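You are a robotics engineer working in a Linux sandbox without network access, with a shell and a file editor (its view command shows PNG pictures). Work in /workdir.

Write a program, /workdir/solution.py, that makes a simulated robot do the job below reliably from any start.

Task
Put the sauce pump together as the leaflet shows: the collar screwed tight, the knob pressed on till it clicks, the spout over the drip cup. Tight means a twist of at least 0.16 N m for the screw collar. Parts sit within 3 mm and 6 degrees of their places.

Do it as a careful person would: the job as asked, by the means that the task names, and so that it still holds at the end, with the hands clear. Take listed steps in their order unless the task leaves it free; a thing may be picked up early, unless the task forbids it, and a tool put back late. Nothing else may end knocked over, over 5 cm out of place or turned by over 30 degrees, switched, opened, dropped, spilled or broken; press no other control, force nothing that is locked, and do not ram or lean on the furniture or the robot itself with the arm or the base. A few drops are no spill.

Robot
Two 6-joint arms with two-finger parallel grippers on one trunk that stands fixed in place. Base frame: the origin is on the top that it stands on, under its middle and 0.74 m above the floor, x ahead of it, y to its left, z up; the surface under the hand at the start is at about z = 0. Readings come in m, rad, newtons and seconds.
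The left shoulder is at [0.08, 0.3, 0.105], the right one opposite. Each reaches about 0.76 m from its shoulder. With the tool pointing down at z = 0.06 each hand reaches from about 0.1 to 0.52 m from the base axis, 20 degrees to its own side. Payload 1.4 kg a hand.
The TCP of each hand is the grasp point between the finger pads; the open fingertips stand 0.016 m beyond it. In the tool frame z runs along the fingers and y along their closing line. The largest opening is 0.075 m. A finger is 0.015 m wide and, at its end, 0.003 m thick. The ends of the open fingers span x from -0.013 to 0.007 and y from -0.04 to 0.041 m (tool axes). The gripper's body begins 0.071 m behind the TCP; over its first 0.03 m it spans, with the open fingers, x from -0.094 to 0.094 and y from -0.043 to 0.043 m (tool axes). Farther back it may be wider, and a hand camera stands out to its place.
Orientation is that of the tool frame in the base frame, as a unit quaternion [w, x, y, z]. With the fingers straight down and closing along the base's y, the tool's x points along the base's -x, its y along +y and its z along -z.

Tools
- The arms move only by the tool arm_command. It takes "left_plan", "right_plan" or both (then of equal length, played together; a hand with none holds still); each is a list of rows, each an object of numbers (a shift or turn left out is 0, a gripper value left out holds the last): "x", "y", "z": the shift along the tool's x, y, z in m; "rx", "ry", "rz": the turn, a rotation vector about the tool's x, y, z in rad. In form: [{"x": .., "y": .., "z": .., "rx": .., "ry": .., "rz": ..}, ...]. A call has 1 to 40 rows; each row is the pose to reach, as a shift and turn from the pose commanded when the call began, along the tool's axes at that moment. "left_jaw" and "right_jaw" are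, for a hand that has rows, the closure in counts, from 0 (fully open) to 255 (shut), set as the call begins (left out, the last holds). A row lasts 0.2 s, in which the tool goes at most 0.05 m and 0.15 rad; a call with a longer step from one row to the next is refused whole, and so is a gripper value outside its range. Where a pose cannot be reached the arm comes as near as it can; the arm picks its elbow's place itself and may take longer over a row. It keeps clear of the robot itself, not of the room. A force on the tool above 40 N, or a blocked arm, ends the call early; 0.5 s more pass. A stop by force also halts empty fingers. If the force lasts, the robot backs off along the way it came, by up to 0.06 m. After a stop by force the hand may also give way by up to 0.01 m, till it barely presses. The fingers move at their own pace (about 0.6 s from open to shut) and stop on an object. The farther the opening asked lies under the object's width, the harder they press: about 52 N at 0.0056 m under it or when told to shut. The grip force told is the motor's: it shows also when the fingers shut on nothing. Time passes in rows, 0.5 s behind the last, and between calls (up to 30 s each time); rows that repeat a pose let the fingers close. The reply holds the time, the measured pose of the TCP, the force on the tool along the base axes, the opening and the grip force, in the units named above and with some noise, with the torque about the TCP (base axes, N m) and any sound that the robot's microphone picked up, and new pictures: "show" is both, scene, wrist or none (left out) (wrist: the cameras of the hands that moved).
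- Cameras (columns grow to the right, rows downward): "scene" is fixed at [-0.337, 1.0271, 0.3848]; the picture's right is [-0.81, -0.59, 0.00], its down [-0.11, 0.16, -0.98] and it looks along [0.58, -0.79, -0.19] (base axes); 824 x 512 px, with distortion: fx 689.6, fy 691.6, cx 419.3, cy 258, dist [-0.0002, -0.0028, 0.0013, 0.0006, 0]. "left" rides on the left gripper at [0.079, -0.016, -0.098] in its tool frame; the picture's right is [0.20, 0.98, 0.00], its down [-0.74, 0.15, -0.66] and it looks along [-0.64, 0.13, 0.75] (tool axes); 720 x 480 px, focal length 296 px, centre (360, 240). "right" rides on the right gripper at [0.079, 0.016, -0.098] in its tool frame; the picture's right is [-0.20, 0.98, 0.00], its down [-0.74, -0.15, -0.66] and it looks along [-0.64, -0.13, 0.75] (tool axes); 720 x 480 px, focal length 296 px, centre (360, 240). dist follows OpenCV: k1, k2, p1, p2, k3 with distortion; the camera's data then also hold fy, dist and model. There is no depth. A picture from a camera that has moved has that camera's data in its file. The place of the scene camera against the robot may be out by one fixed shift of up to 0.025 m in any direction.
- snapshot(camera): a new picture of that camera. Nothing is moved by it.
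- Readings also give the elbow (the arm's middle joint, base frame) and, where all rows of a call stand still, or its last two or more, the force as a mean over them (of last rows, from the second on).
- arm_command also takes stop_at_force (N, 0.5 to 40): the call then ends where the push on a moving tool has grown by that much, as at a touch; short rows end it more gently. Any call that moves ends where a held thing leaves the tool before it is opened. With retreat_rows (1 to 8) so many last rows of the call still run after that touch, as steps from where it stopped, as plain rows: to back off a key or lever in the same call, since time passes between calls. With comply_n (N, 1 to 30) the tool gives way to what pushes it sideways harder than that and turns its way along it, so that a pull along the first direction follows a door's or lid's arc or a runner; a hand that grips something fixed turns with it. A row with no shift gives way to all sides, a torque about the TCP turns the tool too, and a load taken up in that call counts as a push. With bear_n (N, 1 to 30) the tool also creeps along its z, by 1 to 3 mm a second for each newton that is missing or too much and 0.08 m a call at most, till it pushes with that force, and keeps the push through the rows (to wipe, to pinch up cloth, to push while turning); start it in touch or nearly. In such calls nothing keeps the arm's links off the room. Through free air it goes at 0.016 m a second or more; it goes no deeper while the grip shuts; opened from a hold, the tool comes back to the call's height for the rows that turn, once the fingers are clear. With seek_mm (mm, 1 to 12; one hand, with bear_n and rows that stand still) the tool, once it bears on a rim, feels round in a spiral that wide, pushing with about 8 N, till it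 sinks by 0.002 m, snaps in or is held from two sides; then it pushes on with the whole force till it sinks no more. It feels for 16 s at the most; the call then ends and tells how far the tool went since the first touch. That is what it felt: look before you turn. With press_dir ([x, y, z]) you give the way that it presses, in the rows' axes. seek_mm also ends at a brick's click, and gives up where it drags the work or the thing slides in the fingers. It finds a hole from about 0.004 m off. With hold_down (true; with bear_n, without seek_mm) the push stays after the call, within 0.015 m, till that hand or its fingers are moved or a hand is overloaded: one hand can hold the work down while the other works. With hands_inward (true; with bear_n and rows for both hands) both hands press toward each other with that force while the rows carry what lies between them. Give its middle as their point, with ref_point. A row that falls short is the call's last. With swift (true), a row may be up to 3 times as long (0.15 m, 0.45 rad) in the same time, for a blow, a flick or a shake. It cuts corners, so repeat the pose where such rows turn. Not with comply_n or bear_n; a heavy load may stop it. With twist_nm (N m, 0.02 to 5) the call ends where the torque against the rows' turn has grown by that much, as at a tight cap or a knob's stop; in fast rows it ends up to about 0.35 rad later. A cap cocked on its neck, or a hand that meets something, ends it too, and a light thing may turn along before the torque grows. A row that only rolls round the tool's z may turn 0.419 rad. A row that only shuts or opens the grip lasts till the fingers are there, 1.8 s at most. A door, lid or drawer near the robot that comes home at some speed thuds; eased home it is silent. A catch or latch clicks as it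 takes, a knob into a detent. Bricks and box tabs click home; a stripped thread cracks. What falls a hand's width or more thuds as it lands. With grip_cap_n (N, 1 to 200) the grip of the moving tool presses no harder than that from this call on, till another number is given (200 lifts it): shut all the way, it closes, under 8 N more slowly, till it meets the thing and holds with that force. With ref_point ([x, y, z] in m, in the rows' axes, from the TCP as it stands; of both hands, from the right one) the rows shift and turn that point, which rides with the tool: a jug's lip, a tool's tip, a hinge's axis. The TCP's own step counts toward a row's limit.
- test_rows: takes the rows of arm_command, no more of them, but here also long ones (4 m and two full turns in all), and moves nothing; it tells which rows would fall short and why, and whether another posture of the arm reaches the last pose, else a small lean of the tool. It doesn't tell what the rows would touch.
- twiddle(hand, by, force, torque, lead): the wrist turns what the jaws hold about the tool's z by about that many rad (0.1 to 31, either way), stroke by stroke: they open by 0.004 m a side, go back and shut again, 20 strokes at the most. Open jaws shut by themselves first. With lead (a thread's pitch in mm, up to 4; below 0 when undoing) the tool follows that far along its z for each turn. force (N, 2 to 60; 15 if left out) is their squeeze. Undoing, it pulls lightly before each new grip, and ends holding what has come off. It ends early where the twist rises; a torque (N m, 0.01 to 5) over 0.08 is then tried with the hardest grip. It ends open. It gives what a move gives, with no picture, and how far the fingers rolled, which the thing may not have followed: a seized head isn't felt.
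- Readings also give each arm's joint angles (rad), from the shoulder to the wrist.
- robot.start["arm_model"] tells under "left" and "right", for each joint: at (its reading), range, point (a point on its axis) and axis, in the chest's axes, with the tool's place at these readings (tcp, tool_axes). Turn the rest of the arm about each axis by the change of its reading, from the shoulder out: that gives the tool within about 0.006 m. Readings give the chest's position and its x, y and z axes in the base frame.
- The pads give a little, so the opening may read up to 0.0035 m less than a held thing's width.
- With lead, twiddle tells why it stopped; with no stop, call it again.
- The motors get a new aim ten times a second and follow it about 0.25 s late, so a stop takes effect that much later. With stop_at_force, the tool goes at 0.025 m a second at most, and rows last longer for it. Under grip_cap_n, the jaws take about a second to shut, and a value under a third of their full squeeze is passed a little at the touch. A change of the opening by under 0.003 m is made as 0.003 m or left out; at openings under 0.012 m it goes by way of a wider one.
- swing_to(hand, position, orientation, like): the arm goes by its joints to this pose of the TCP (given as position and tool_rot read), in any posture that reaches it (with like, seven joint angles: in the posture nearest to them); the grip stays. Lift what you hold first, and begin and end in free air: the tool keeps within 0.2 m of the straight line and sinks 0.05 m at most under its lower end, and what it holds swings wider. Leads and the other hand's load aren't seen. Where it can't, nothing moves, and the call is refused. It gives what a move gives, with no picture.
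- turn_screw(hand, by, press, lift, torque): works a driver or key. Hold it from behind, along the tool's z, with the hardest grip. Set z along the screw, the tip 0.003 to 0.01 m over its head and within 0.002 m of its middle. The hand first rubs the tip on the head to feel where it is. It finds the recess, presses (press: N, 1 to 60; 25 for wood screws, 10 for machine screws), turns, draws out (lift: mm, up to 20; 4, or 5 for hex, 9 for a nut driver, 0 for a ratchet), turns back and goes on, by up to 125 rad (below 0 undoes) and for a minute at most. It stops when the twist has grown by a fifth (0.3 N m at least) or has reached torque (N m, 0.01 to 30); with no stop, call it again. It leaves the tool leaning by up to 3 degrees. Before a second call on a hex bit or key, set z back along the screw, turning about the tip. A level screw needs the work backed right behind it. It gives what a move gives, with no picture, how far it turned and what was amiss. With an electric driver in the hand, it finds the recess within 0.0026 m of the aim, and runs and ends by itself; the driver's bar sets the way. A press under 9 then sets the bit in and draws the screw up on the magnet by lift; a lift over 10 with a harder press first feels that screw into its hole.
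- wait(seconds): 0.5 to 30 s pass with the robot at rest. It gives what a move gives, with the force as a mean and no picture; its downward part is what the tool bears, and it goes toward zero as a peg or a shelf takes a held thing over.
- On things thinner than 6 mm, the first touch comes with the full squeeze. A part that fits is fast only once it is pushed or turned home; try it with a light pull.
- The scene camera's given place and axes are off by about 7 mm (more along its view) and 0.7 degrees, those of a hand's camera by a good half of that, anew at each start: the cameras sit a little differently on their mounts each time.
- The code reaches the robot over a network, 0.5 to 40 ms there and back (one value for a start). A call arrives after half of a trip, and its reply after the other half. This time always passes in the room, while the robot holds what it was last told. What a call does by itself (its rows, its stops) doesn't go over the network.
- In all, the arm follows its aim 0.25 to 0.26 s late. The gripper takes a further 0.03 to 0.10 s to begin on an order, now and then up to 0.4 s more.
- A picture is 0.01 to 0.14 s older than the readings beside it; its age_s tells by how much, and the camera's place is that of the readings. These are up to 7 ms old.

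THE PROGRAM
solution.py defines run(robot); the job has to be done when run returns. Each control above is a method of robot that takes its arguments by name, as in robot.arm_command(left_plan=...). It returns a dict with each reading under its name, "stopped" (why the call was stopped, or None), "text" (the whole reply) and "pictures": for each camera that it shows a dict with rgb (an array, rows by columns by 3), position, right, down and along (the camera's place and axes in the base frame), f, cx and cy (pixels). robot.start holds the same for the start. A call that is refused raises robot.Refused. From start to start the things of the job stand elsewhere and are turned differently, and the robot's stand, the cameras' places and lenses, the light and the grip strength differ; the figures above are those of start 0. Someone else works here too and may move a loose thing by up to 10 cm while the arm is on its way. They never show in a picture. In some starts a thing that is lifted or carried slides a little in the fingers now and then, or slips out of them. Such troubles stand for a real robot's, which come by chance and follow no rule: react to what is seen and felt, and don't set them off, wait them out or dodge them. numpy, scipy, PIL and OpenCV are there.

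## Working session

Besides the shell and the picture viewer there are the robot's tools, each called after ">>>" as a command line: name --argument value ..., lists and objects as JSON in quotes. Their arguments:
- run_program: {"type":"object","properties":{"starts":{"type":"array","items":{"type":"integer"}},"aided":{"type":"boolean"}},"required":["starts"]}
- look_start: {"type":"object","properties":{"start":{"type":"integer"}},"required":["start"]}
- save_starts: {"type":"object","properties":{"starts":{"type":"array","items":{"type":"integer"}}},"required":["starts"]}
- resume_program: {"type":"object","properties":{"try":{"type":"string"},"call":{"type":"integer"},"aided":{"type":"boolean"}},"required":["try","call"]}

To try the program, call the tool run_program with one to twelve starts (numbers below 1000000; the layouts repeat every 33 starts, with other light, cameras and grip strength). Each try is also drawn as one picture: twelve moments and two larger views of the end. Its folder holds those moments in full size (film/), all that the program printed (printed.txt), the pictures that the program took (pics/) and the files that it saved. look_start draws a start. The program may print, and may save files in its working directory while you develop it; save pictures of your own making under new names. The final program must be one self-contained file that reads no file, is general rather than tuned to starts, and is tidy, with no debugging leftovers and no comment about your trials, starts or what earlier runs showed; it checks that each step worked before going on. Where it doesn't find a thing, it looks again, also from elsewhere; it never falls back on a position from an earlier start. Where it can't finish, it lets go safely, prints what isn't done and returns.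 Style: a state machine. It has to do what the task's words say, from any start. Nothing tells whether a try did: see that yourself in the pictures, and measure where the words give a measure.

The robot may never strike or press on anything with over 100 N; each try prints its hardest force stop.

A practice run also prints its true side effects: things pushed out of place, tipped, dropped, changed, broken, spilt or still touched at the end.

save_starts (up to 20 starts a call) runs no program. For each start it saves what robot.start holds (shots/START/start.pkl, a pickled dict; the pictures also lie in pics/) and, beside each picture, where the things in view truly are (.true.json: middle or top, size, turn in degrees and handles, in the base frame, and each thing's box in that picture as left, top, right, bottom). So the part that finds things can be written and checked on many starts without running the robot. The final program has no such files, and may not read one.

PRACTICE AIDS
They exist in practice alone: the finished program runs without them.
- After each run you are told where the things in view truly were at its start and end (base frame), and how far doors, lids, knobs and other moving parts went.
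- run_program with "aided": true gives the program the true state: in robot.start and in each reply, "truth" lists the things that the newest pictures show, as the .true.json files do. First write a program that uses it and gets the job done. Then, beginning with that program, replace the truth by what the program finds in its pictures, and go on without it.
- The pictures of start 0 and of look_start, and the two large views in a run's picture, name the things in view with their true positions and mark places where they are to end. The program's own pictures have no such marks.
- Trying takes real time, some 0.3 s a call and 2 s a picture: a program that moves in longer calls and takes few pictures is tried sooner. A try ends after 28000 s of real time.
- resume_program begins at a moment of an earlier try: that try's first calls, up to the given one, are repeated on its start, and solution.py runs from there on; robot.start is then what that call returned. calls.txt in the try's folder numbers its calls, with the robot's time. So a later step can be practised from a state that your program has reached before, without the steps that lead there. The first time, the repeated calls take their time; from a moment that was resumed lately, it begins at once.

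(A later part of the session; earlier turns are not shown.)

```bash
cd /workdir/dev; cat src/k_job.py
```

```text
# ---------------------------------------------------------------------------
# The job: a state machine. Each state is a method that returns the next one.
# ---------------------------------------------------------------------------

SURVEYS = [
    [(0, 0.25, 0.27, 28, 0), (-25, 0.25, 0.27, 28, 0), (-50, 0.25, 0.27, 28, 0), (-74, 0.24, 0.27, 28, 0),
     (-80, 0.3, 0.23, 22, -105), (-72, 0.22, 0.225, 18, -80), (-50, 0.22, 0.225, 18, -55),
     (-45, 0.28, 0.23, 22, 70), (-35, 0.33, 0.25, 30, 35, 12), (-28, 0.22, 0.225, 18, -85),
     (0, 0.22, 0.225, 18, -110), (-3, 0.28, 0.23, 22, -78), (-3, 0.22, 0.225, 18, -45)],
    [(18, 0.22, 0.225, 18, -80), (40, 0.22, 0.225, 18, -80), (65, 0.22, 0.225, 18, -80), (70, 0.23, 0.27, 28, 0),
     (45, 0.23, 0.27, 28, 0), (20, 0.25, 0.27, 28, 0), (-12, 0.3, 0.25, 28, -25), (-38, 0.3, 0.25, 28, -30),
     (-62, 0.3, 0.25, 28, -25), (-85, 0.27, 0.25, 28, -50), (-65, 0.28, 0.225, 20, 50), (-20, 0.25, 0.225, 20, 95),
     (5, 0.26, 0.225, 20, 60)],
]
FEELERS = [(0, 0, 0), (0, 0, 0), (1, 0, 0), (-1, 0, 0), (0, 1, 2), (0, -1, -2), (2, 0, -2), (-2, 0, 2)]
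STEEPEST = {"collar": 25 * DEG, "knob": 33 * DEG}
TIGHT = 0.26
MOST_TURNS = 6
TRIES = 14


class Job:
    def __init__(self, robot):
        self.hands = Hands(robot)
        self.belief, self.driver, self.room = self.hands.belief, self.hands.driver, self.hands.room
        self.bodies, self.planner = self.belief.bodies, Planner(self.belief, self.room)
        self.steps, self.faults, self.surveys, self.pictures = list(STEPS), [], 0, []
        self.plan = self.goal = self.free_force = None
        self.start_step()

    step = property(lambda self: self.steps[0])
    part = property(lambda self: self.bodies[self.step.name])
    arm = property(lambda self: self.plan.arm)

    def start_step(self):
        self.tries, self.misfits, self.fastenings, self.failed_plans = 0, 0, 0, []
        self.placed = self.fast = False
        self.twists, self.turned = [0.1], 0.0

    def run(self):
        rescues = {self.approach: self.back_away, self.grasp: self.back_away, self.lift: self.take_up,
                   self.carry: self.take_up, self.insert: self.take_up, self.take_up: self.take_up,
                   self.screw: self.release, self.regrip: self.release, self.press: self.release,
                   self.release: self.release, self.check: self.back_away, self.back_away: self.back_away,
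                   self.inspect: self.finish, self.give_up: self.finish, self.finish: None}
        state = self.begin
        while state is not None:
            print(f"{self.driver.reply['clock']:.0f} #{self.driver.robot.n} {state.__name__}")  # dbg
            try:
                state = state()
            except (Trouble, np.linalg.LinAlgError) as trouble:
                print(f"Trouble in '{state.__name__}'" + (f" with the {self.step.name}" if self.steps else ""), trouble, sep=": ")
                state = rescues.get(state, self.survey)
                self.tries += 3 if state == self.survey else 1
                if self.tries >= TRIES and state not in (None, self.finish):
                    state = self.give_up

    # Finding things

    def begin(self):
        for arm in self.belief.arms.values():
            self.hands.rise(arm)
        return self.survey

    def survey(self):
        """Look over the table, and find in the pictures what is not yet found."""
        for arm in self.belief.arms.values():
            for bearing, *entry in SURVEYS[self.surveys % len(SURVEYS)] if self.belief.held(arm) is None else ():
                q = ring_posture(arm, bearing + self.surveys // len(SURVEYS) * 7 % 22, *entry)
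                if self.hands.clear(arm, q[None], arm.opening, 0.015)[0]:
                    with contextlib.suppress(NoWay):
                        self.hands.travel(arm, q)
                        self.hands.look(arm)
                        self.pictures.append(self.hands.picture)
        if not self.surveys:
            self.belief.calibrate(self.pictures)
        self.surveys, self.pictures = self.surveys + 1, self.pictures[-40:]
        for body in self.hands.missing():
            body.pose = None
        search, base = Search(self.belief, self.pictures), self.bodies["base"]
        for body in self.bodies.values():
            if body.pose is None:
                search.find(body, *((base.world()[:2, 3], 0.55) if base.known() else (np.zeros(2), 1.0)))
        self.room.open_up()
        print("  missing", [body.name for body in self.bodies.values() if not body.known()])  # dbg
        return self.survey if self.surveys == 1 and len(self.belief.known()) < len(self.bodies) else self.resume

    def find_again(self):
        """Look for a thing that seems to have left its place, first round that place."""
        body, self.pictures, seen = self.hands.missing()[0], [], []
        place = middle_of(body) * [1, 1, 0]
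        for fits in self.hands.look_round(place + 0.02 * EZ, 0.12, 6, body):
            self.pictures.append(self.hands.picture)
            seen.append(fits[body].good)
            if seen == [True, True]:
                return self.resume
        body.pose = None
        if not Search(self.belief, self.pictures).find(body, place[:2], 0.16):
            return self.survey
        print("  found", body.name, (middle_of(body) - place) / MM, body.world()[:3, 2])  # dbg
        self.room.open_up()
        return self.resume

    def resume(self):
        if self.hands.missing():
            return self.find_again
        if not (self.part.known() and self.bodies["base"].known()):
            raise Trouble("it is not found" if self.bodies["base"].known() else "the base is not found")
        return self.carry if isinstance(self.part.carrier, Arm) else self.choose

    # Taking a part

    def choose(self):
        """Pick the hand and the grip for the next part."""
        plans = self.planner.fastenings(self.step) if self.placed else self.planner.plans(self.step)
        self.pictures, self.misfits, self.hands.wariness = [], 0, WARINESS
        if not plans:
            raise Trouble("no hand can bring it in")
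        self.plan = min(plans, key=lambda plan: plan.cost + sum(map(plan.like, self.failed_plans)))
        print(f"  {self.step.name} {self.arm.side} cost {self.plan.cost:.1f} tilt {np.arccos(-self.grip()[2, 2]) / DEG:.0f} relay {self.plan.relay is not None}")  # dbg
        return self.approach

    def grip(self):
        return self.part.world() @ self.plan.twin @ self.plan.grip

    def standoff(self):
        return self.grip() @ pose(-STANDOFF * EZ)

    def approach(self):
        """Look at the part from close by, then bring the open fingers before it."""
        arm, part = self.arm, self.part
        self.hands.make_way(arm, self.standoff())
        top = moved(part.world(), np.concatenate(part.shape.hulls))[:, 2].max()
        self.hands.come_near(arm, self.standoff(), self.grip()[:3, 2], spare(self.plan.width), part, top + 0.035)
        self.hands.watch(arm, part)
        self.hands.align(arm, self.standoff, self.grip()[:3, 2], part, 1.3 * MM)
        return self.grasp

    def grasp(self):
        """Bring the fingers round the part and shut them."""
        arm, part = self.arm, self.part
        self.hands.slide(arm, self.grip(), speed=0.05)
        for _ in range(3):
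            self.hands.look(arm)
            miss = step_between(arm.world(), self.grip())
            print("   at grip", miss[:3] / MM, miss[3:] / DEG, self.hands.last)  # dbg
            if np.abs(miss[:3]).max() < 1.5 * MM:
                break
            self.hands.slide(arm, self.grip())
        self.driver.stay(arm, 3, opening=0.0, grip_cap_n=self.step.squeeze)
        print(f"   opening {arm.opening / MM:.1f} of {self.plan.width / MM:.1f}", self.driver.reply[f"{arm.side}_grasp_force"])  # dbg
        if not -5 * MM < arm.opening - self.plan.width < 2.5 * MM:
            raise Trouble("the fingers did not shut on it")
        self.belief.hand_over(part, arm)
        self.belief.centre(part, (self.plan.twin @ self.plan.grip)[:3, 3])
        if self.placed:
            self.goal = Goal(self.bodies[self.step.carrier], self.step.seat, self.plan.twin)
            return self.fastening()
        self.goal = None
        return self.lift

    def lift(self):
        self.hands.slide(self.arm, shifted(self.arm.world(), self.planner.rise(self.step, self.part.world()) * EZ), speed=0.05)
        self.hands.watch(self.arm, self.part)
        print("   held", step_between(inverse(self.plan.twin @ self.plan.grip), self.part.pose) / np.repeat([MM, DEG], 3), self.hands.last)  # dbg
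        return self.carry

    # Putting it in

    def tool_for(self, height):
        return self.goal.place(height) @ inverse(self.part.pose)

    def hover(self):
        return self.tool_for(self.goal.gates[0] + HOVER)

    def height(self):
        return self.goal.height(self.part)

    def carry(self):
        """Bring the part over its seat or, if that does not work from this grip, over a place to put it down."""
        arm, part = self.arm, self.part
        for put_down in (False, True):
            if put_down or self.misfits == 2:
                self.plan.relay = self.planner.spot(arm, self.step, self.plan)
            goals = self.planner.goals(arm, self.step, self.plan)
            for self.goal in (goals[2 * self.misfits:] + goals)[:4]:
                with contextlib.suppress(NoWay):
                    self.hands.make_way(arm, self.hover())
                    self.hands.come_near(arm, self.hover(), -EZ, None, self.goal.carrier or part)
                    self.hands.watch(arm, self.goal.carrier or part)
                    return self.insert
        self.goal = None
        raise Trouble("no way to its place")

    def lower(self, height, speed, straight=False):
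        """Move the part to some height. Tells how hard it then bears on something."""
        arm = self.arm
        tool = shifted(arm.world(), (height - self.height()) * EZ) if straight else self.tool_for(height)
        try:
            self.hands.slide(arm, tool, NO_WRENCH, speed, stop_at_force=15)
        except Stopped as stop:
            print("   ", stop)  # dbg
            return np.inf
        place, home = self.part.world(), self.goal.place(self.height())  # dbg
        print(f"   to {height / MM:.1f}: {self.height() / MM:.1f}", (place - home)[:2, 3] / MM, turn_vector(place[:3, :3] @ home[:3, :3].T) / DEG, f"{self.driver.force(arm)[2] - self.free_force:.1f} N")  # dbg
        return self.driver.force(arm)[2] - self.free_force

    def sink(self, height, speed):
        """Lower the part in short steps until it is under some height or is borne. Tells whether it is far enough."""
        lowest, stalls = self.goal.floor - (15 * MM if self.goal.bears else MM), 0
        while self.height() > height and stalls < 2:
            before = self.height()
            force = self.lower(max(before - 4 * MM, lowest), speed, straight=True)
            stalls = 2 if force > 11 else (stalls + 1 + (force > 4.5)) * (before - self.height() < 1.2 * MM)
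        return self.height() < max(height, self.goal.floor + 2.8 * MM)

    def descend(self):
        """Bring the part slowly through each narrow opening under it. Tells whether it has come all the way."""
        arm, goal = self.arm, self.goal
        for gate in goal.gates[goal.gates < self.height()]:
            if gate == goal.gates[0]:
                self.hands.align(arm, self.hover, -EZ, self.part, 0.6 * MM)
                self.free_force = self.driver.force(arm)[2]
            elif self.lower(gate + 6 * MM, 0.015) > 11:
                return False
            else:
                self.hands.look(arm)
                self.lower(gate + 4 * MM, 0.008)
            self.lower(max(gate + 1.5 * MM, goal.floor), 0.005, straight=True)
            if not self.sink(max(gate - 2 * MM, goal.floor + MM), 0.003):
                return False
            self.hands.look(arm)
            print(f"   seen {self.height() / MM:.1f}", self.hands.last)  # dbg
        if self.height() > goal.floor + 8 * MM and self.lower(goal.floor + 4 * MM, 0.012) > 11:
            return False
        return self.sink(goal.floor + (-12 * MM if goal.bears else MM), 0.005)

    def insert(self):
        """Lower the part until it is borne or may be let go. Where it bears too early, try a little aside."""
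        arm, goal, self.driver.heard = self.arm, self.goal, ""
        sight = about(EZ, np.arctan2(*(self.part.world() - arm.camera_at(arm.joints()))[1::-1, 3]))
        for along, across, askew in FEELERS:
            goal.aside, goal.askew = sight @ [along, across, 0] * 0.9 * MM, askew * DEG
            if self.descend() or goal.carrier is None:
                self.placed = self.plan.relay is None and self.step.rest > 0
                upright_enough = self.placed and arm.world()[2, 2] < -np.cos(STEEPEST[self.step.name])
                return self.fastening() if upright_enough else self.release
            self.lower(goal.gates[goal.gates > self.height() - 8 * MM].min(initial=goal.gates[0]) + 9 * MM, 0.02, True)
            self.jolted()
        self.misfits += 1
        raise Trouble("it does not go in")

    def fastening(self):
        return self.screw if self.step.name == "collar" else self.press

    def bear(self, tool, force, speed):
        """Go to a tool pose at whatever height the part allows, and push the part down with some force."""
        arm = self.arm
        self.hands.slide(arm, shifted(tool, (arm.world() - tool)[2, 3] * EZ), push(-force * EZ, self.part.world()[:3, 3]), speed)

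    def screw(self):
        """One stroke clockwise, in short turns after each of which the twist is read."""
        arm, part = self.arm, self.part
        end, other_end = self.planner.sweep(arm, part, spare(self.plan.width))
        start, axis, angle, wound = arm.world(), part.world(), 0.0, 0.0
        while not self.fast and angle > end:
            idle = min(np.percentile(self.twists, 30), 0.2)
            short = min(3 * DEG if self.twists[-1] > idle + 0.07 else 10 * DEG, angle - end)
            angle, self.turned = angle - short, self.turned + short
            self.bear(spun(start, axis, angle), 5, 0.08)
            self.twists.append(self.driver.twist(arm))
            wound += short * (self.twists[-1] > idle + 0.15)
            self.fast = min(self.twists[-2:]) > idle + TIGHT or self.twists[-1] > idle + 1.4 * TIGHT or wound > 45 * DEG
        self.bear(arm.world(), 0, 0.05)
        self.hands.look(arm)
        print(f"   {self.turned / DEG:.0f} deg, z {self.height() / MM:.1f}", np.array(self.twists[-int(-angle / (7 * DEG)) - 4:]), self.hands.last)  # dbg
        if self.fast and self.height() > 3.5 * MM:
            self.fast = False
            for angle in np.arange(angle, other_end, 20 * DEG):
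                self.bear(spun(start, axis, angle), 3, 0.08)
            raise Trouble("it has jammed on its thread")
        if self.turned > MOST_TURNS * 2 * np.pi:
            self.turned = 0.0
            raise Trouble("its thread does not take")
        return self.release if self.fast else self.regrip

    def regrip(self):
        """Let go of the collar and turn the hand back round it."""
        arm, part = self.arm, self.part
        self.let_go(upright(0, 0, self.height(), yaw_of(inverse(self.goal.home()) @ part.world())), 1.0)
        back = self.planner.sweep(arm, part, arm.opening)[1]
        self.driver.follow(arm, arm.joints_for(spun(arm.world(), part.world(), np.linspace(0, back, 12)[1:])), 0.8)
        self.plan.twin = upright(0, 0, 0, back) @ self.plan.twin
        return self.grasp

    def press(self):
        """Push the knob down ever harder until it clicks, then ease off."""
        arm, start, force = self.arm, self.arm.world(), 2
        while not self.clicked() and force < 34:
            before = self.height()
            self.bear(start, force, 0.02)
            place, home = self.part.world(), self.goal.place(self.height())  # dbg
            print(f"   press {force} z {self.height() / MM:.1f}", (place - home)[:2, 3] / MM, turn_vector(place[:3, :3] @ home[:3, :3].T) / DEG, self.driver.force(arm), self.driver.heard)  # dbg
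            force += 2 * (before - self.height() < 0.6 * MM)
        for force in np.arange(force - 4, 0, -4):
            self.bear(start, force, 0.02)
        self.hands.slide(arm, shifted(start, -self.step.rest * self.clicked() * EZ), NO_WRENCH, 0.015)
        return self.release

    def clicked(self):
        return any(sound in self.driver.heard for sound in ("snap", "click"))

    def jolted(self):
        """What is put together has been touched, and may have moved."""
        self.belief.loosen(self.bodies["base"], spread([0.7, 0.7, 0.02], [0.02, 0.02, 0.4]))
        for step in STEPS[:len(STEPS) - len(self.steps)]:
            self.belief.jolted(self.bodies[step.name], step.seat, step.play)

    def let_go(self, over_seat, vagueness=0.0):
        """Open the fingers; the part is then taken to be on its seat, or so far over it."""
        self.hands.slide(self.arm, self.arm.world(), NO_WRENCH)
        self.hands.open(self.arm, self.plan.width)
        self.jolted()
        self.belief.put(self.part, self.goal.carrier, self.goal.seat @ over_seat,
                        self.step.play + spread([0, 0, vagueness], 0))

    def release(self):
        self.fast = self.fast or (self.placed and self.part.name == "knob" and self.clicked())
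        if self.part.carrier is self.arm:
            loose = self.placed and not self.fast
            self.let_go(pose(self.height() * loose * EZ), 1.0 * loose)
        self.hands.back_out(self.arm)
        return self.check

    # Checking

    def off_seat(self, body, seat):
        """Whether a part is farther from its seat than its play explains."""
        miss = np.abs(step_between(seat, body.pose))
        return (miss > np.r_[[3.5 * MM] * 3, [6 * DEG] * 2, 6 * DEG if body.kind.period else np.inf]).any()

    def seen_on_seat(self):
        """Whether the part shows on its seat; the ball and the spring show only down the barrel."""
        part = self.part
        seen = self.hands.look(self.arm, part)[part].good
        print("   seated", step_between(self.goal.seat, part.pose) / np.repeat([MM, DEG], 3), self.hands.last, self.driver.heard)  # dbg
        if part.name in ("ball", "spring") and not seen:
            shares = self.hands.colours_in(self.bodies["barrel"])
            print("   peek", shares and {k: round(float(v), 2) for k, v in shares.items()}, self.hands.last)  # dbg
            return shares is None or (shares["red"] > 0.05 if part.name == "ball" else shares["grey"] + shares["pale"] > 0.01)
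        return seen or self.fast or any(fits[part].quality > 0.15 and fits[part].count > 30
                                        for fits in self.hands.look_round(middle_of(part), 0.03, 4, part))

    def check(self):
        """See that the part is where it was to go."""
        part, goal = self.part, self.goal
        if self.plan.relay is not None:
            self.hands.watch(self.arm, part)
            return self.choose
        if not self.seen_on_seat():
            self.lose()
            raise Trouble("it is not on its seat")
        loose = self.placed and not self.fast
        if not self.fast and self.off_seat(part, shifted(goal.seat, loose * np.clip(self.height(), 0, self.step.rest) * EZ)):
            self.placed = False
            raise Trouble("it does not sit right")
        self.fastenings += loose
        if not loose or self.fastenings > 3:
            print(f"The {part.name} is on, but it does not get fast." if loose else f"The {part.name} is in place.")
            self.faults += [part.name] * loose
            self.steps.pop(0)
            self.start_step()
        if self.steps and self.step.name == STOP: return None  # dbg
        return self.resume if self.steps else self.inspect

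    def inspect(self):
        """A last look at the whole pump."""
        bodies = [self.bodies[step.name] for step in STEPS]
        for _ in self.hands.look_round(middle_of(self.bodies["lid"]), 0.08, 2, *bodies):
            print("   ", self.hands.last)  # dbg
        for step, body in zip(STEPS, bodies):
            print("   ", body.name, step_between(step.seat, body.pose) / np.repeat([MM, DEG], 3))  # dbg
            if self.off_seat(body, step.seat):
                print(f"The {body.name} no longer sits right.")
                self.faults.append(body.name)
        return self.finish

    # Getting out of trouble

    def lose(self):
        """The part has fallen, and may lie on its side."""
        self.belief.hand_over(self.part, None)
        self.part.misses, self.part.may_lie, self.placed = 2, True, False

    def back_away(self):
        """Take the empty hand away from the part, which is then tried in another way."""
        if self.arm.opening < spare(self.plan.width) - 4 * MM:
            self.hands.open(self.arm, self.plan.width)
        self.hands.back_out(self.arm)
        self.failed_plans.append(self.plan)
        return self.resume

    def take_up(self):
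        """Lift the part clear and see how it lies in the fingers; if it has left them, look for it."""
        arm = self.arm
        self.driver.stay(arm, 2)
        if arm.opening < EMPTY:
            self.lose()
            return self.back_away
        over_goal = self.goal is not None and np.linalg.norm((self.part.world() - self.goal.place(0))[:2, 3]) < 0.03
        self.hands.shift(arm, (0.03 + (max(self.goal.gates[0] - self.height(), 0) if over_goal else 0)) * EZ)
        if over_goal:
            self.jolted()
        self.driver.pin(arm)
        self.hands.examine(arm)
        return self.resume

    def give_up(self):
        """Put down what a hand holds, on whatever is under it."""
        if self.steps and isinstance(self.part.carrier, Arm):
            with contextlib.suppress(Trouble):
                down = moved(self.part.world(), np.concatenate(self.part.shape.hulls))[:, 2].min()
                self.hands.shift(self.arm, -down * EZ, 0.02, wrench=NO_WRENCH, stop_at_force=10)
            self.hands.open(self.arm, self.plan.width)
            self.belief.hand_over(self.part, None)
            self.hands.back_out(self.arm)
        return self.finish

    def finish(self):
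        """Say how far the job has got, and take the hands away."""
        undone = self.faults + [step.name for step in self.steps]
        print("Not done: " + ", ".join(undone) if undone else "The pump is put together.")
        for arm in self.belief.arms.values():
            self.hands.park(arm)
        return None


def run(robot):
    Job(robot).run()
```

```bash
cd /workdir/dev; cat logs.py t_key.py t_coil.py; ls; ls ../runs | tail -30 | tr '\n' ' '
```

```text
import pickle,glob,json,os,sys,time
from sol import *
np.set_printoptions(precision=2,suppress=True,linewidth=170)
cv2.setNumThreads(1)
def read(run):
    f=open(f'/workdir/runs/{run}/log.pkl','rb');out=[]
    while True:
        try: out.append(pickle.load(f))
        except EOFError: return out
def rgb(path): return cv2.imread(path)[...,::-1].copy()
def tpose(t):
    return upright(t['centre'][0],t['centre'][1],t['foot_top_z'][0],t['yaw']*DEG)
def load(run):
    """belief, pictures, truth"""
    L=read(run);st=L[0][2];B=Belief(st);files=sorted(f for f in glob.glob(f'/workdir/runs/{run}/pics/*.png'))
    files=[f for f in files if not os.path.basename(f).startswith('000')]
    P=[];T={};k=0
    for name,kw,r in L:
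        for t in r.get('truth') or []: T.setdefault(t['name'].split()[-1],t)
        if 'left_position' in r:
            for a in B.arms.values(): a.read(r)
        if name=='snapshot':
            s=kw['camera'];d=dict(r['pictures'][s]);assert files[k].endswith(s+'.png'),files[k];d['rgb']=rgb(files[k]);k+=1
            P.append(Picture(d,B.arms[s]))
    return B,P,T
def draw(im,pic,camera,body,col=(0,255,0),scale=1,screens=(),origin=(0,0)):
    e=Edges(pic,camera,body.shape,body.world(),list(screens),2.5/scale*2)
    for x,y in (e.pixels+.5-origin)*scale: cv2.circle(im,(int(x*4-2),int(y*4-2)),3,col,-1,cv2.LINE_AA,2)
def bright(pic):
    im=pic.rgb[...,::-1].copy();return cv2.convertScaleAbs(im,alpha=140/np.median(im[:150]))
def truth_pose(name,T):
    t=T[name];c=np.array(t['centre']);yaw=t['yaw']*DEG;z=t['foot_top_z'][0]
    if name=='spout':
        if t['tilt']<10:
            p=tpose(t)@pose([0,.0295,0]);p[2,3]=z+.002 if z>.003 else z;return p
    if name=='ball': return pose(c-.008*EZ)
    if name=='spring' and t['tilt']>45:
        return None
    return tpose(t)
def fitted():
    return {**pickle.load(open('/workdir/dev/fit2_a.pkl','rb')),**pickle.load(open('/workdir/dev/fit2_b.pkl','rb'))}
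def crop(pic,camera,body,size,scale,over=True,screens=()):
    c=pic.project(moved(inverse(camera)@body.world(),body.shape.middle[None]))[0];o=np.clip(c-size/2,0,pic.size-size).astype(int)
    im=cv2.resize(bright(pic)[o[1]:o[1]+size,o[0]:o[0]+size],None,fx=scale,fy=scale,interpolation=cv2.INTER_CUBIC)
    if over: draw(im,pic,camera,body,scale=scale,origin=o,screens=screens)
    return im
class Run:
    """saved looks of a run"""
    def __init__(s,run):
        s.dir=glob.glob(f'/workdir/runs/{run}*')[0];s.L=read(os.path.basename(s.dir));s.looks={};f=open(s.dir+'/looks.pkl','rb')
        while True:
            try: x=pickle.load(f);s.looks[x[0]]=x
            except EOFError: break
        st=dict(s.L[0][2]);s.B=Belief(st)
        F=sorted(glob.glob(s.dir+'/pics/*.png'),key=lambda p:int(os.path.basename(p).split('_')[0]))[3:];s.F=dict(zip([k for k,x in enumerate(s.L) if x[0]=='snapshot'],F))
    def at(s,n,after=False):
        _,side,wanted,before,aft=s.looks[n];B=s.B;cov,err,bodies,arms=aft if after else before
        B.restore((before[0].astype(float),err,[(B.bodies.get(c) or B.arms.get(c),p) for c,p in bodies]))
        for a,x in zip(B.arms.values(),arms): a.reading,a.opening,a.aim,a.sag,a.sides=x
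        d=dict(s.L[n][2]['pictures'][side],rgb=rgb(s.F[n]))
        return B,Picture(d,B.arms[side]),wanted
    def truth(s,n): return {t['name'].split()[-1]:t for t in s.L[n][2].get('truth') or []}
    def show(s,n,name=None,size=240,scale=2,over=True,after=True,gain=1.,gamma=1.):
        B,pic,w=s.at(n,after);arm=pic.arm;cam=arm.camera_at(arm.joints());b=B.bodies[name or w[0]]
        im=crop(pic,cam,b,size,scale,False);im=np.uint8(255*np.clip(im/255*gain,0,1)**gamma)
        c=pic.project(moved(inverse(cam)@b.world(),b.shape.middle[None]))[0];o=np.clip(c-size/2,0,pic.size-size).astype(int)
        if over:
            for x in B.known():
                if x.name!='leaflet': draw(im,pic,cam,x,(0,255,0) if x is b else (0,200,255),scale,B.screens(pic,arm.world(),x),o)
        cv2.putText(im,str(n),(4,16),0,.55,(255,255,255),1);return im
def grid(ims,cols,path='/tmp/v/a.jpg'):
    ims=ims+[ims[0]*0]*(-len(ims)%cols);cv2.imwrite(path,np.vstack([np.hstack(ims[k:k+cols]) for k in range(0,len(ims),cols)]),[1,88])
def states(run):
    f=open(glob.glob(f'/workdir/runs/{run}*')[0]+'/states.pkl','rb');out=[]
    while True:
        try: out.append(pickle.load(f))
        except EOFError: return out
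def survey_pics(R,upto):
    ns=[n for n in sorted(R.looks) if n<=upto];P=[R.at(n,True)[1] for n in ns];return ns,P
def restore(B,st):
    _,err,bodies,arms=st['B'];B.restore((st['cov'],err,[(B.bodies.get(c) or B.arms.get(c),p) for c,p in bodies]))
    for a,x in zip(B.arms.values(),arms): a.reading,a.opening,a.aim,a.sag,a.sides=x
def relook(R,n,verbose=True):
    B,pic,w=R.at(n);H=Hands.__new__(Hands);H.belief=B;H.driver=type('D',(),{'picture':lambda s,a:pic})();H.wariness=WARINESS
    fit=B.fit
    def f(p,b,l=None):
        x=fit(p,b,l)
        if verbose and x.count: print('   ',b.name,'q %.2f n %.0f'%(x.quality,x.count),x.good,x.step*1e3)
        return x
    B.fit=f;fits=H.look(pic.arm,*[B.bodies[x] for x in w]);del B.fit;return B,pic,fits
from logs import *
KEY=Shape();KEY.box(33,33,76,86,edges="low side");KEY.done()
rnd=Shape();rnd.cylinder(15.6,0,76);rnd.cylinder(24,86,92);rnd.cylinder(15.5,92,104);rnd.done()
A=np.arange(-45,45,3)
def scores(B,pic,b):
    arm=pic.arm;cam=arm.camera_at(arm.joints());scr=B.screens(pic,arm.world(),b)+[(rnd,b.world())];out=[]
    for a in A:
        e=Edges(pic,cam,KEY,b.world()@upright(0,0,0,a*DEG),scr,1.5)
        if e.count<3: out.append(0);continue
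        off,bel=pic.peaks(e.pixels,e.normals,3)
        out.append(((bel*np.exp(-.5*(off/1.2)**2)).max(1)-.15).sum())
    return np.array(out)
for run in sys.argv[1:]:
    R=Run(run);o=[];k=0
    for n in R.looks:
        B,_,_=R.at(n,True) if R.looks[n][2]==['barrel'] or dict(zip(KINDS,R.looks[n][4][2]))['barrel'][0] in('left','right') else (None,0,0)
        if B is None: continue
        b=B.bodies['barrel'];T=R.truth(n)
        if b.carrier is B.bodies['lid'] or k>5: break
        if 'barrel' not in T: continue
        B,pic,_=R.at(n,True);s=scores(B,pic,b);true=wrapped(T['barrel']['yaw']-yaw_of(b.world())/DEG,90);k+=1
        far=np.abs(wrapped(A-A[s.argmax()],90))>10
        o.append('%s%d:%.0f/%.0f'%('H' if b.carrier else '',wrapped(A[s.argmax()]-true,90),s.max(),s[far].max()))
    print(run,' '.join(o),flush=True)
from logs import *
def coils(pic,cam,place,screens=()):
    mask=pic.cover(cam,[(KINDS['spring'].shape,place)])*(pic.hand==0)
    px,ways=pic.edge_pixels;ins=mask[px[:,1],px[:,0]]>0
    ends=pic.project(moved(inverse(cam)@place,np.array([[0,0,0],[0,0,.062]])));ax=ends[1]-ends[0];L=np.linalg.norm(ax)
    z=(inverse(cam)@place@[0,0,.031,1])[2];width=.0226*pic.focal/z
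    across=np.abs(ways[ins]@unit(ax))<.75
    return across.sum()/width,mask.sum()/(width*L+width**2*.5),z
for run in sys.argv[1:]:
    R=Run(run);st=states(run)[0];ns,P=survey_pics(R,st['n']);B=R.B;restore(B,st);b=B.bodies['spring']
    p=b.world() if b.known() else upright(.431,-.032)
    o=[]
    for pic in P:
        cam=pic.camera();px=pic.project(moved(inverse(cam)@p,b.shape.middle[None]))
        if pic.inside(px,20)[0] and (inverse(cam)@p)[2,3]>.05:
            c=coils(pic,cam,p)
            if c[1]>.7 and c[2]<.45: o.append('%s%.0f/%.0f'%(pic.arm.side[0],c[0],c[2]*100))
    print(run,' '.join(o))
R=Run('022_start25')
for n in (407,411,415,420,424,427,432,434):
    B,pic,_=R.at(n);print(np.array(coils(pic,pic.camera(),B.bodies['spring'].world())),end=' ')
__pycache__
ba0.py
base0.py
cal10.pkl
cal2.py
cal_008_start0.pkl
cal_008_start10.pkl
cal_008_start3.pkl
cams10.pkl
devrun.py
dims.py
ed.py
expl.py
fba.pkl
fba.py
fing.py
fit2_a.pkl
fit2_b.pkl
hand0.py
hand1.py
hooks.py
hooks_bak.py
kin0.py
kin1.py
lag.py
lag2.py
lag3.py
lag4.py
layouts.pkl
loc.pkl
loc.py
logs.py
mba.py
mba1.pkl
mba2.pkl
mba2.py
mba3.pkl
mba3.py
mba4.pkl
mba4.py
mk.py
old_sol.py
pics.py
refit.py
rep.py
replay.py
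rough.pkl
rough.py
seg.sh
selfc.py
show.py
smoke.py
sol.py
src
src_019
src_019b
src_020
src_022
surv.py
t1.py
t2.py
t_bias.py
t_cal.py
t_coil.py
t_col.py
t_cover.py
t_cover2.py
t_err.py
t_fall.py
t_fit.py
t_fit2.py
t_gate.py
t_helix.py
t_hold.py
t_key.py
t_plan.py
t_rival.py
t_route.py
t_search.py
t_self.py
t_slide.py
t_spr.py
t_true.py
t_why.py
t_why2.py
th10.pkl
touch.py
x.py
014_start28 014_start31 014_start5 014_start7 014_start8 015_start9 016_start10 017_start10 018_start10 019_start10 019_start14 019_start3 020_start10 020_start14 020_start19 020_start25 020_start3 020_start8 021_start10 021_start14 021_start19 021_start25 021_start3 021_start8 022_start10 022_start14 022_start19 022_start25 022_start3 022_start8 
```

```bash
cd /workdir/dev; grep -n "roughness" src_022/c_models.py | cut -c1-200; grep -n "ease(\|joint_room(" src/*.py | cut -c1-170; cat ed.py; cat hooks.py | head -70; cat t_search.py | head -40
```

```text
186:    roughness: how far off a fit of its shape may be (mm).
189:    def __init__(self, shape, colour, core, period, falls=(), decks=(), roughness=0.1):
191:        self.period, self.decks, self.roughness = period * DEG, np.array(decks, float) * MM, roughness
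202:                    360, roughness=5.0),
212:    "spring": Kind(spring_shape(), "wiry", [(0, 0, z) for z in (8, 23, 39, 54)], 0, [SIDE], roughness=0.4),
src/a_geometry.py:167:def joint_room(q):
src/h_room.py:30:def ease(q):
src/h_room.py:33:    return np.minimum(joint_room(q), np.nan_to_num(others))
src/h_room.py:127:        return postures[np.r_[True, ease(postures[1:]) > 0.03]]
src/i_planner.py:163:        room = ease(q).min(0)
src/i_planner.py:271:        fine = ease(q) > min(0.06, ease(arm.joints()) - 0.01)
src/j_hands.py:32:        fine = ease(postures) > 0.03
src/j_hands.py:38:        if joint_room(goal) < 0:
src/j_hands.py:65:        tools = tools[np.cumprod(joint_room(arm.joints_for(tools)) > 0.01) > 0]
src/j_hands.py:85:        if joint_room(q) < 0:
src/k_job.py:327:    def release(self):
def edit(name,*pairs):
    """(old,new) or ((from,upto),new)"""
    p=f'/workdir/dev/src/{name}.py';s=open(p).read()
    for a,b in pairs:
        if isinstance(a,tuple):
            i=s.index(a[0]);j=s.index(a[1],i) if a[1] else len(s);s=s[:i]+b+s[j:]
        else:
            assert s.count(a)==1,(name,a,s.count(a));s=s.replace(a,b)
    open(p,'w').write(s)
import pickle as _pk, time as _time, traceback as _tb, resource as _rs
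np.set_printoptions(precision=2,suppress=True,linewidth=170)
cv2.setNumThreads(1)
def _strip(r):
    r=dict(r);r['pictures']={k:{a:b for a,b in p.items() if a!='rgb'} for k,p in r.get('pictures',{}).items()};return r
class Recorder:
    def __init__(s,robot):
        s._r=robot;s.start=robot.start;s.Refused=robot.Refused;s.f=open('log.pkl','wb');s.n=0;s.truth={};s._put('start',{},robot.start)
    def _put(s,name,k,r):
        _pk.dump((name,k,_strip(r)),s.f);s.f.flush()
        for t in r.get('truth') or []: s.truth[t['name'].split()[-1]]=t
    def __getattr__(s,name):
        def f(**k):
            r=getattr(s._r,name)(**k);s.n+=1;s._put(name,k,r);return r
        return f
import builtins as _b
_df=open('dbg.txt','w');_said=[]
def print(*a,**k):
    k.pop('file',None);_b.print(*a,**k,file=_df);_df.flush()
    t=k.get('sep',' ').join(map(str,a))
    if t.startswith(('Trouble','Not done','The pump')) or 'no longer' in t: _said.append(t.replace("Trouble in ","").replace(" with the","").replace("'",""))
import os as _os
def _state(B):
    cov,err,bodies=B.saved()
    return (cov.astype(np.float32),err,[(getattr(c,'name',None) or getattr(c,'side',None),p) for c,p in bodies],
            [(a.reading,a.opening,a.aim,a.sag,a.sides) for a in B.arms.values()])
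def _job(robot):
    rec=Recorder(robot);lf=open('looks.pkl','wb');sf=open('states.pkl','wb');old=None
    if _os.path.exists('/workdir/dev/resume.txt'):
        run,call=open('/workdir/dev/resume.txt').read().split();f=open(f'/workdir/runs/{run}/states.pkl','rb')
        while old is None or old['n']!=int(call): old=_pk.load(f)
        first=_pk.load(open(f'/workdir/runs/{run}/log.pkl','rb'))[2];now=robot.start
        for p in first['pictures'].values(): p['rgb']=np.zeros((480,720,3),np.uint8)
        rec.start=first;rec.f.seek(0);rec.f.truncate();rec._put('start',{},first)
    job=Job(rec);H=job.hands;B=job.belief;look=H.look;choose=job.choose
    def _look(arm,*wanted):
        before=_state(B);fits=look(arm,*wanted);after=_state(B)
        _pk.dump((rec.n,arm.side,[w.name for w in wanted],before,(None,)+after[1:]),lf);lf.flush();return fits
    H.look=_look
    def _choose():
        _pk.dump(dict(n=rec.n,B=_state(B),cov=B.covariance,steps=len(job.steps),ground=job.room.ground,fence=job.room.fence,lie=[b.may_lie for b in B.bodies.values()],
                      j={k:getattr(job,k) for k in ('placed','fast','surveys','tries','fastenings','faults')}),sf);sf.flush();return choose()
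    _choose.__name__='choose';job.choose=_choose
    if old:
        _,err,bodies,arms=old['B'];B.restore((old['cov'],err,[(B.bodies.get(c) or B.arms.get(c),p) for c,p in bodies]))
        for a,x in zip(B.arms.values(),arms): a.reading,a.opening,a.aim,a.sag,a.sides=x;a.aim_known=True
        for b,x in zip(B.bodies.values(),old['lie']): b.may_lie=x
        job.steps=list(STEPS[-old['steps']:]);job.room.ground,job.room.fence=old['ground'],old['fence'];job.__dict__.update(old['j'])
        job.begin=job.resume
    return job
from logs import *
import resource
def err(n,b,T):
    p=truth_pose(n,T);w=b.world()
    if p is None: return np.r_[(moved(w,b.shape.middle[None])[0]-T[n]['centre'])*1e3,0]
    return np.r_[(w-p)[:3,3]*1e3,wrapped(yaw_of(w)-yaw_of(p),b.kind.period)/DEG if b.kind.period else 0]
_m=Search.merit
def merit(s,b,v):
    r=_m(s,b,v);s.last=r;return r
Search.merit=merit
if __name__=='__main__':
  for s in sys.argv[1:]:
    B,P,T=load(s if '_' in s else f'014_start{s}');B.calibrate(P);t0=time.time()
    S=Search(B,P);out=[]
    for n,b in B.bodies.items():
        S.last=0;ok=S.find(b,*((B.bodies['base'].world()[:2,3],.55) if B.bodies['base'].known() else (np.zeros(2),1)))
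        e=err(n,b,T) if ok and n in T else np.zeros(4)
        out.append('%s %d%s'%(n[:3],100*S.last,' MISSING' if not ok else '' if np.abs(e).max()<6 else ' BAD%s'%e.round()))
    print(s,'%.0fs'%(time.time()-t0),' '.join(out),flush=True)
```

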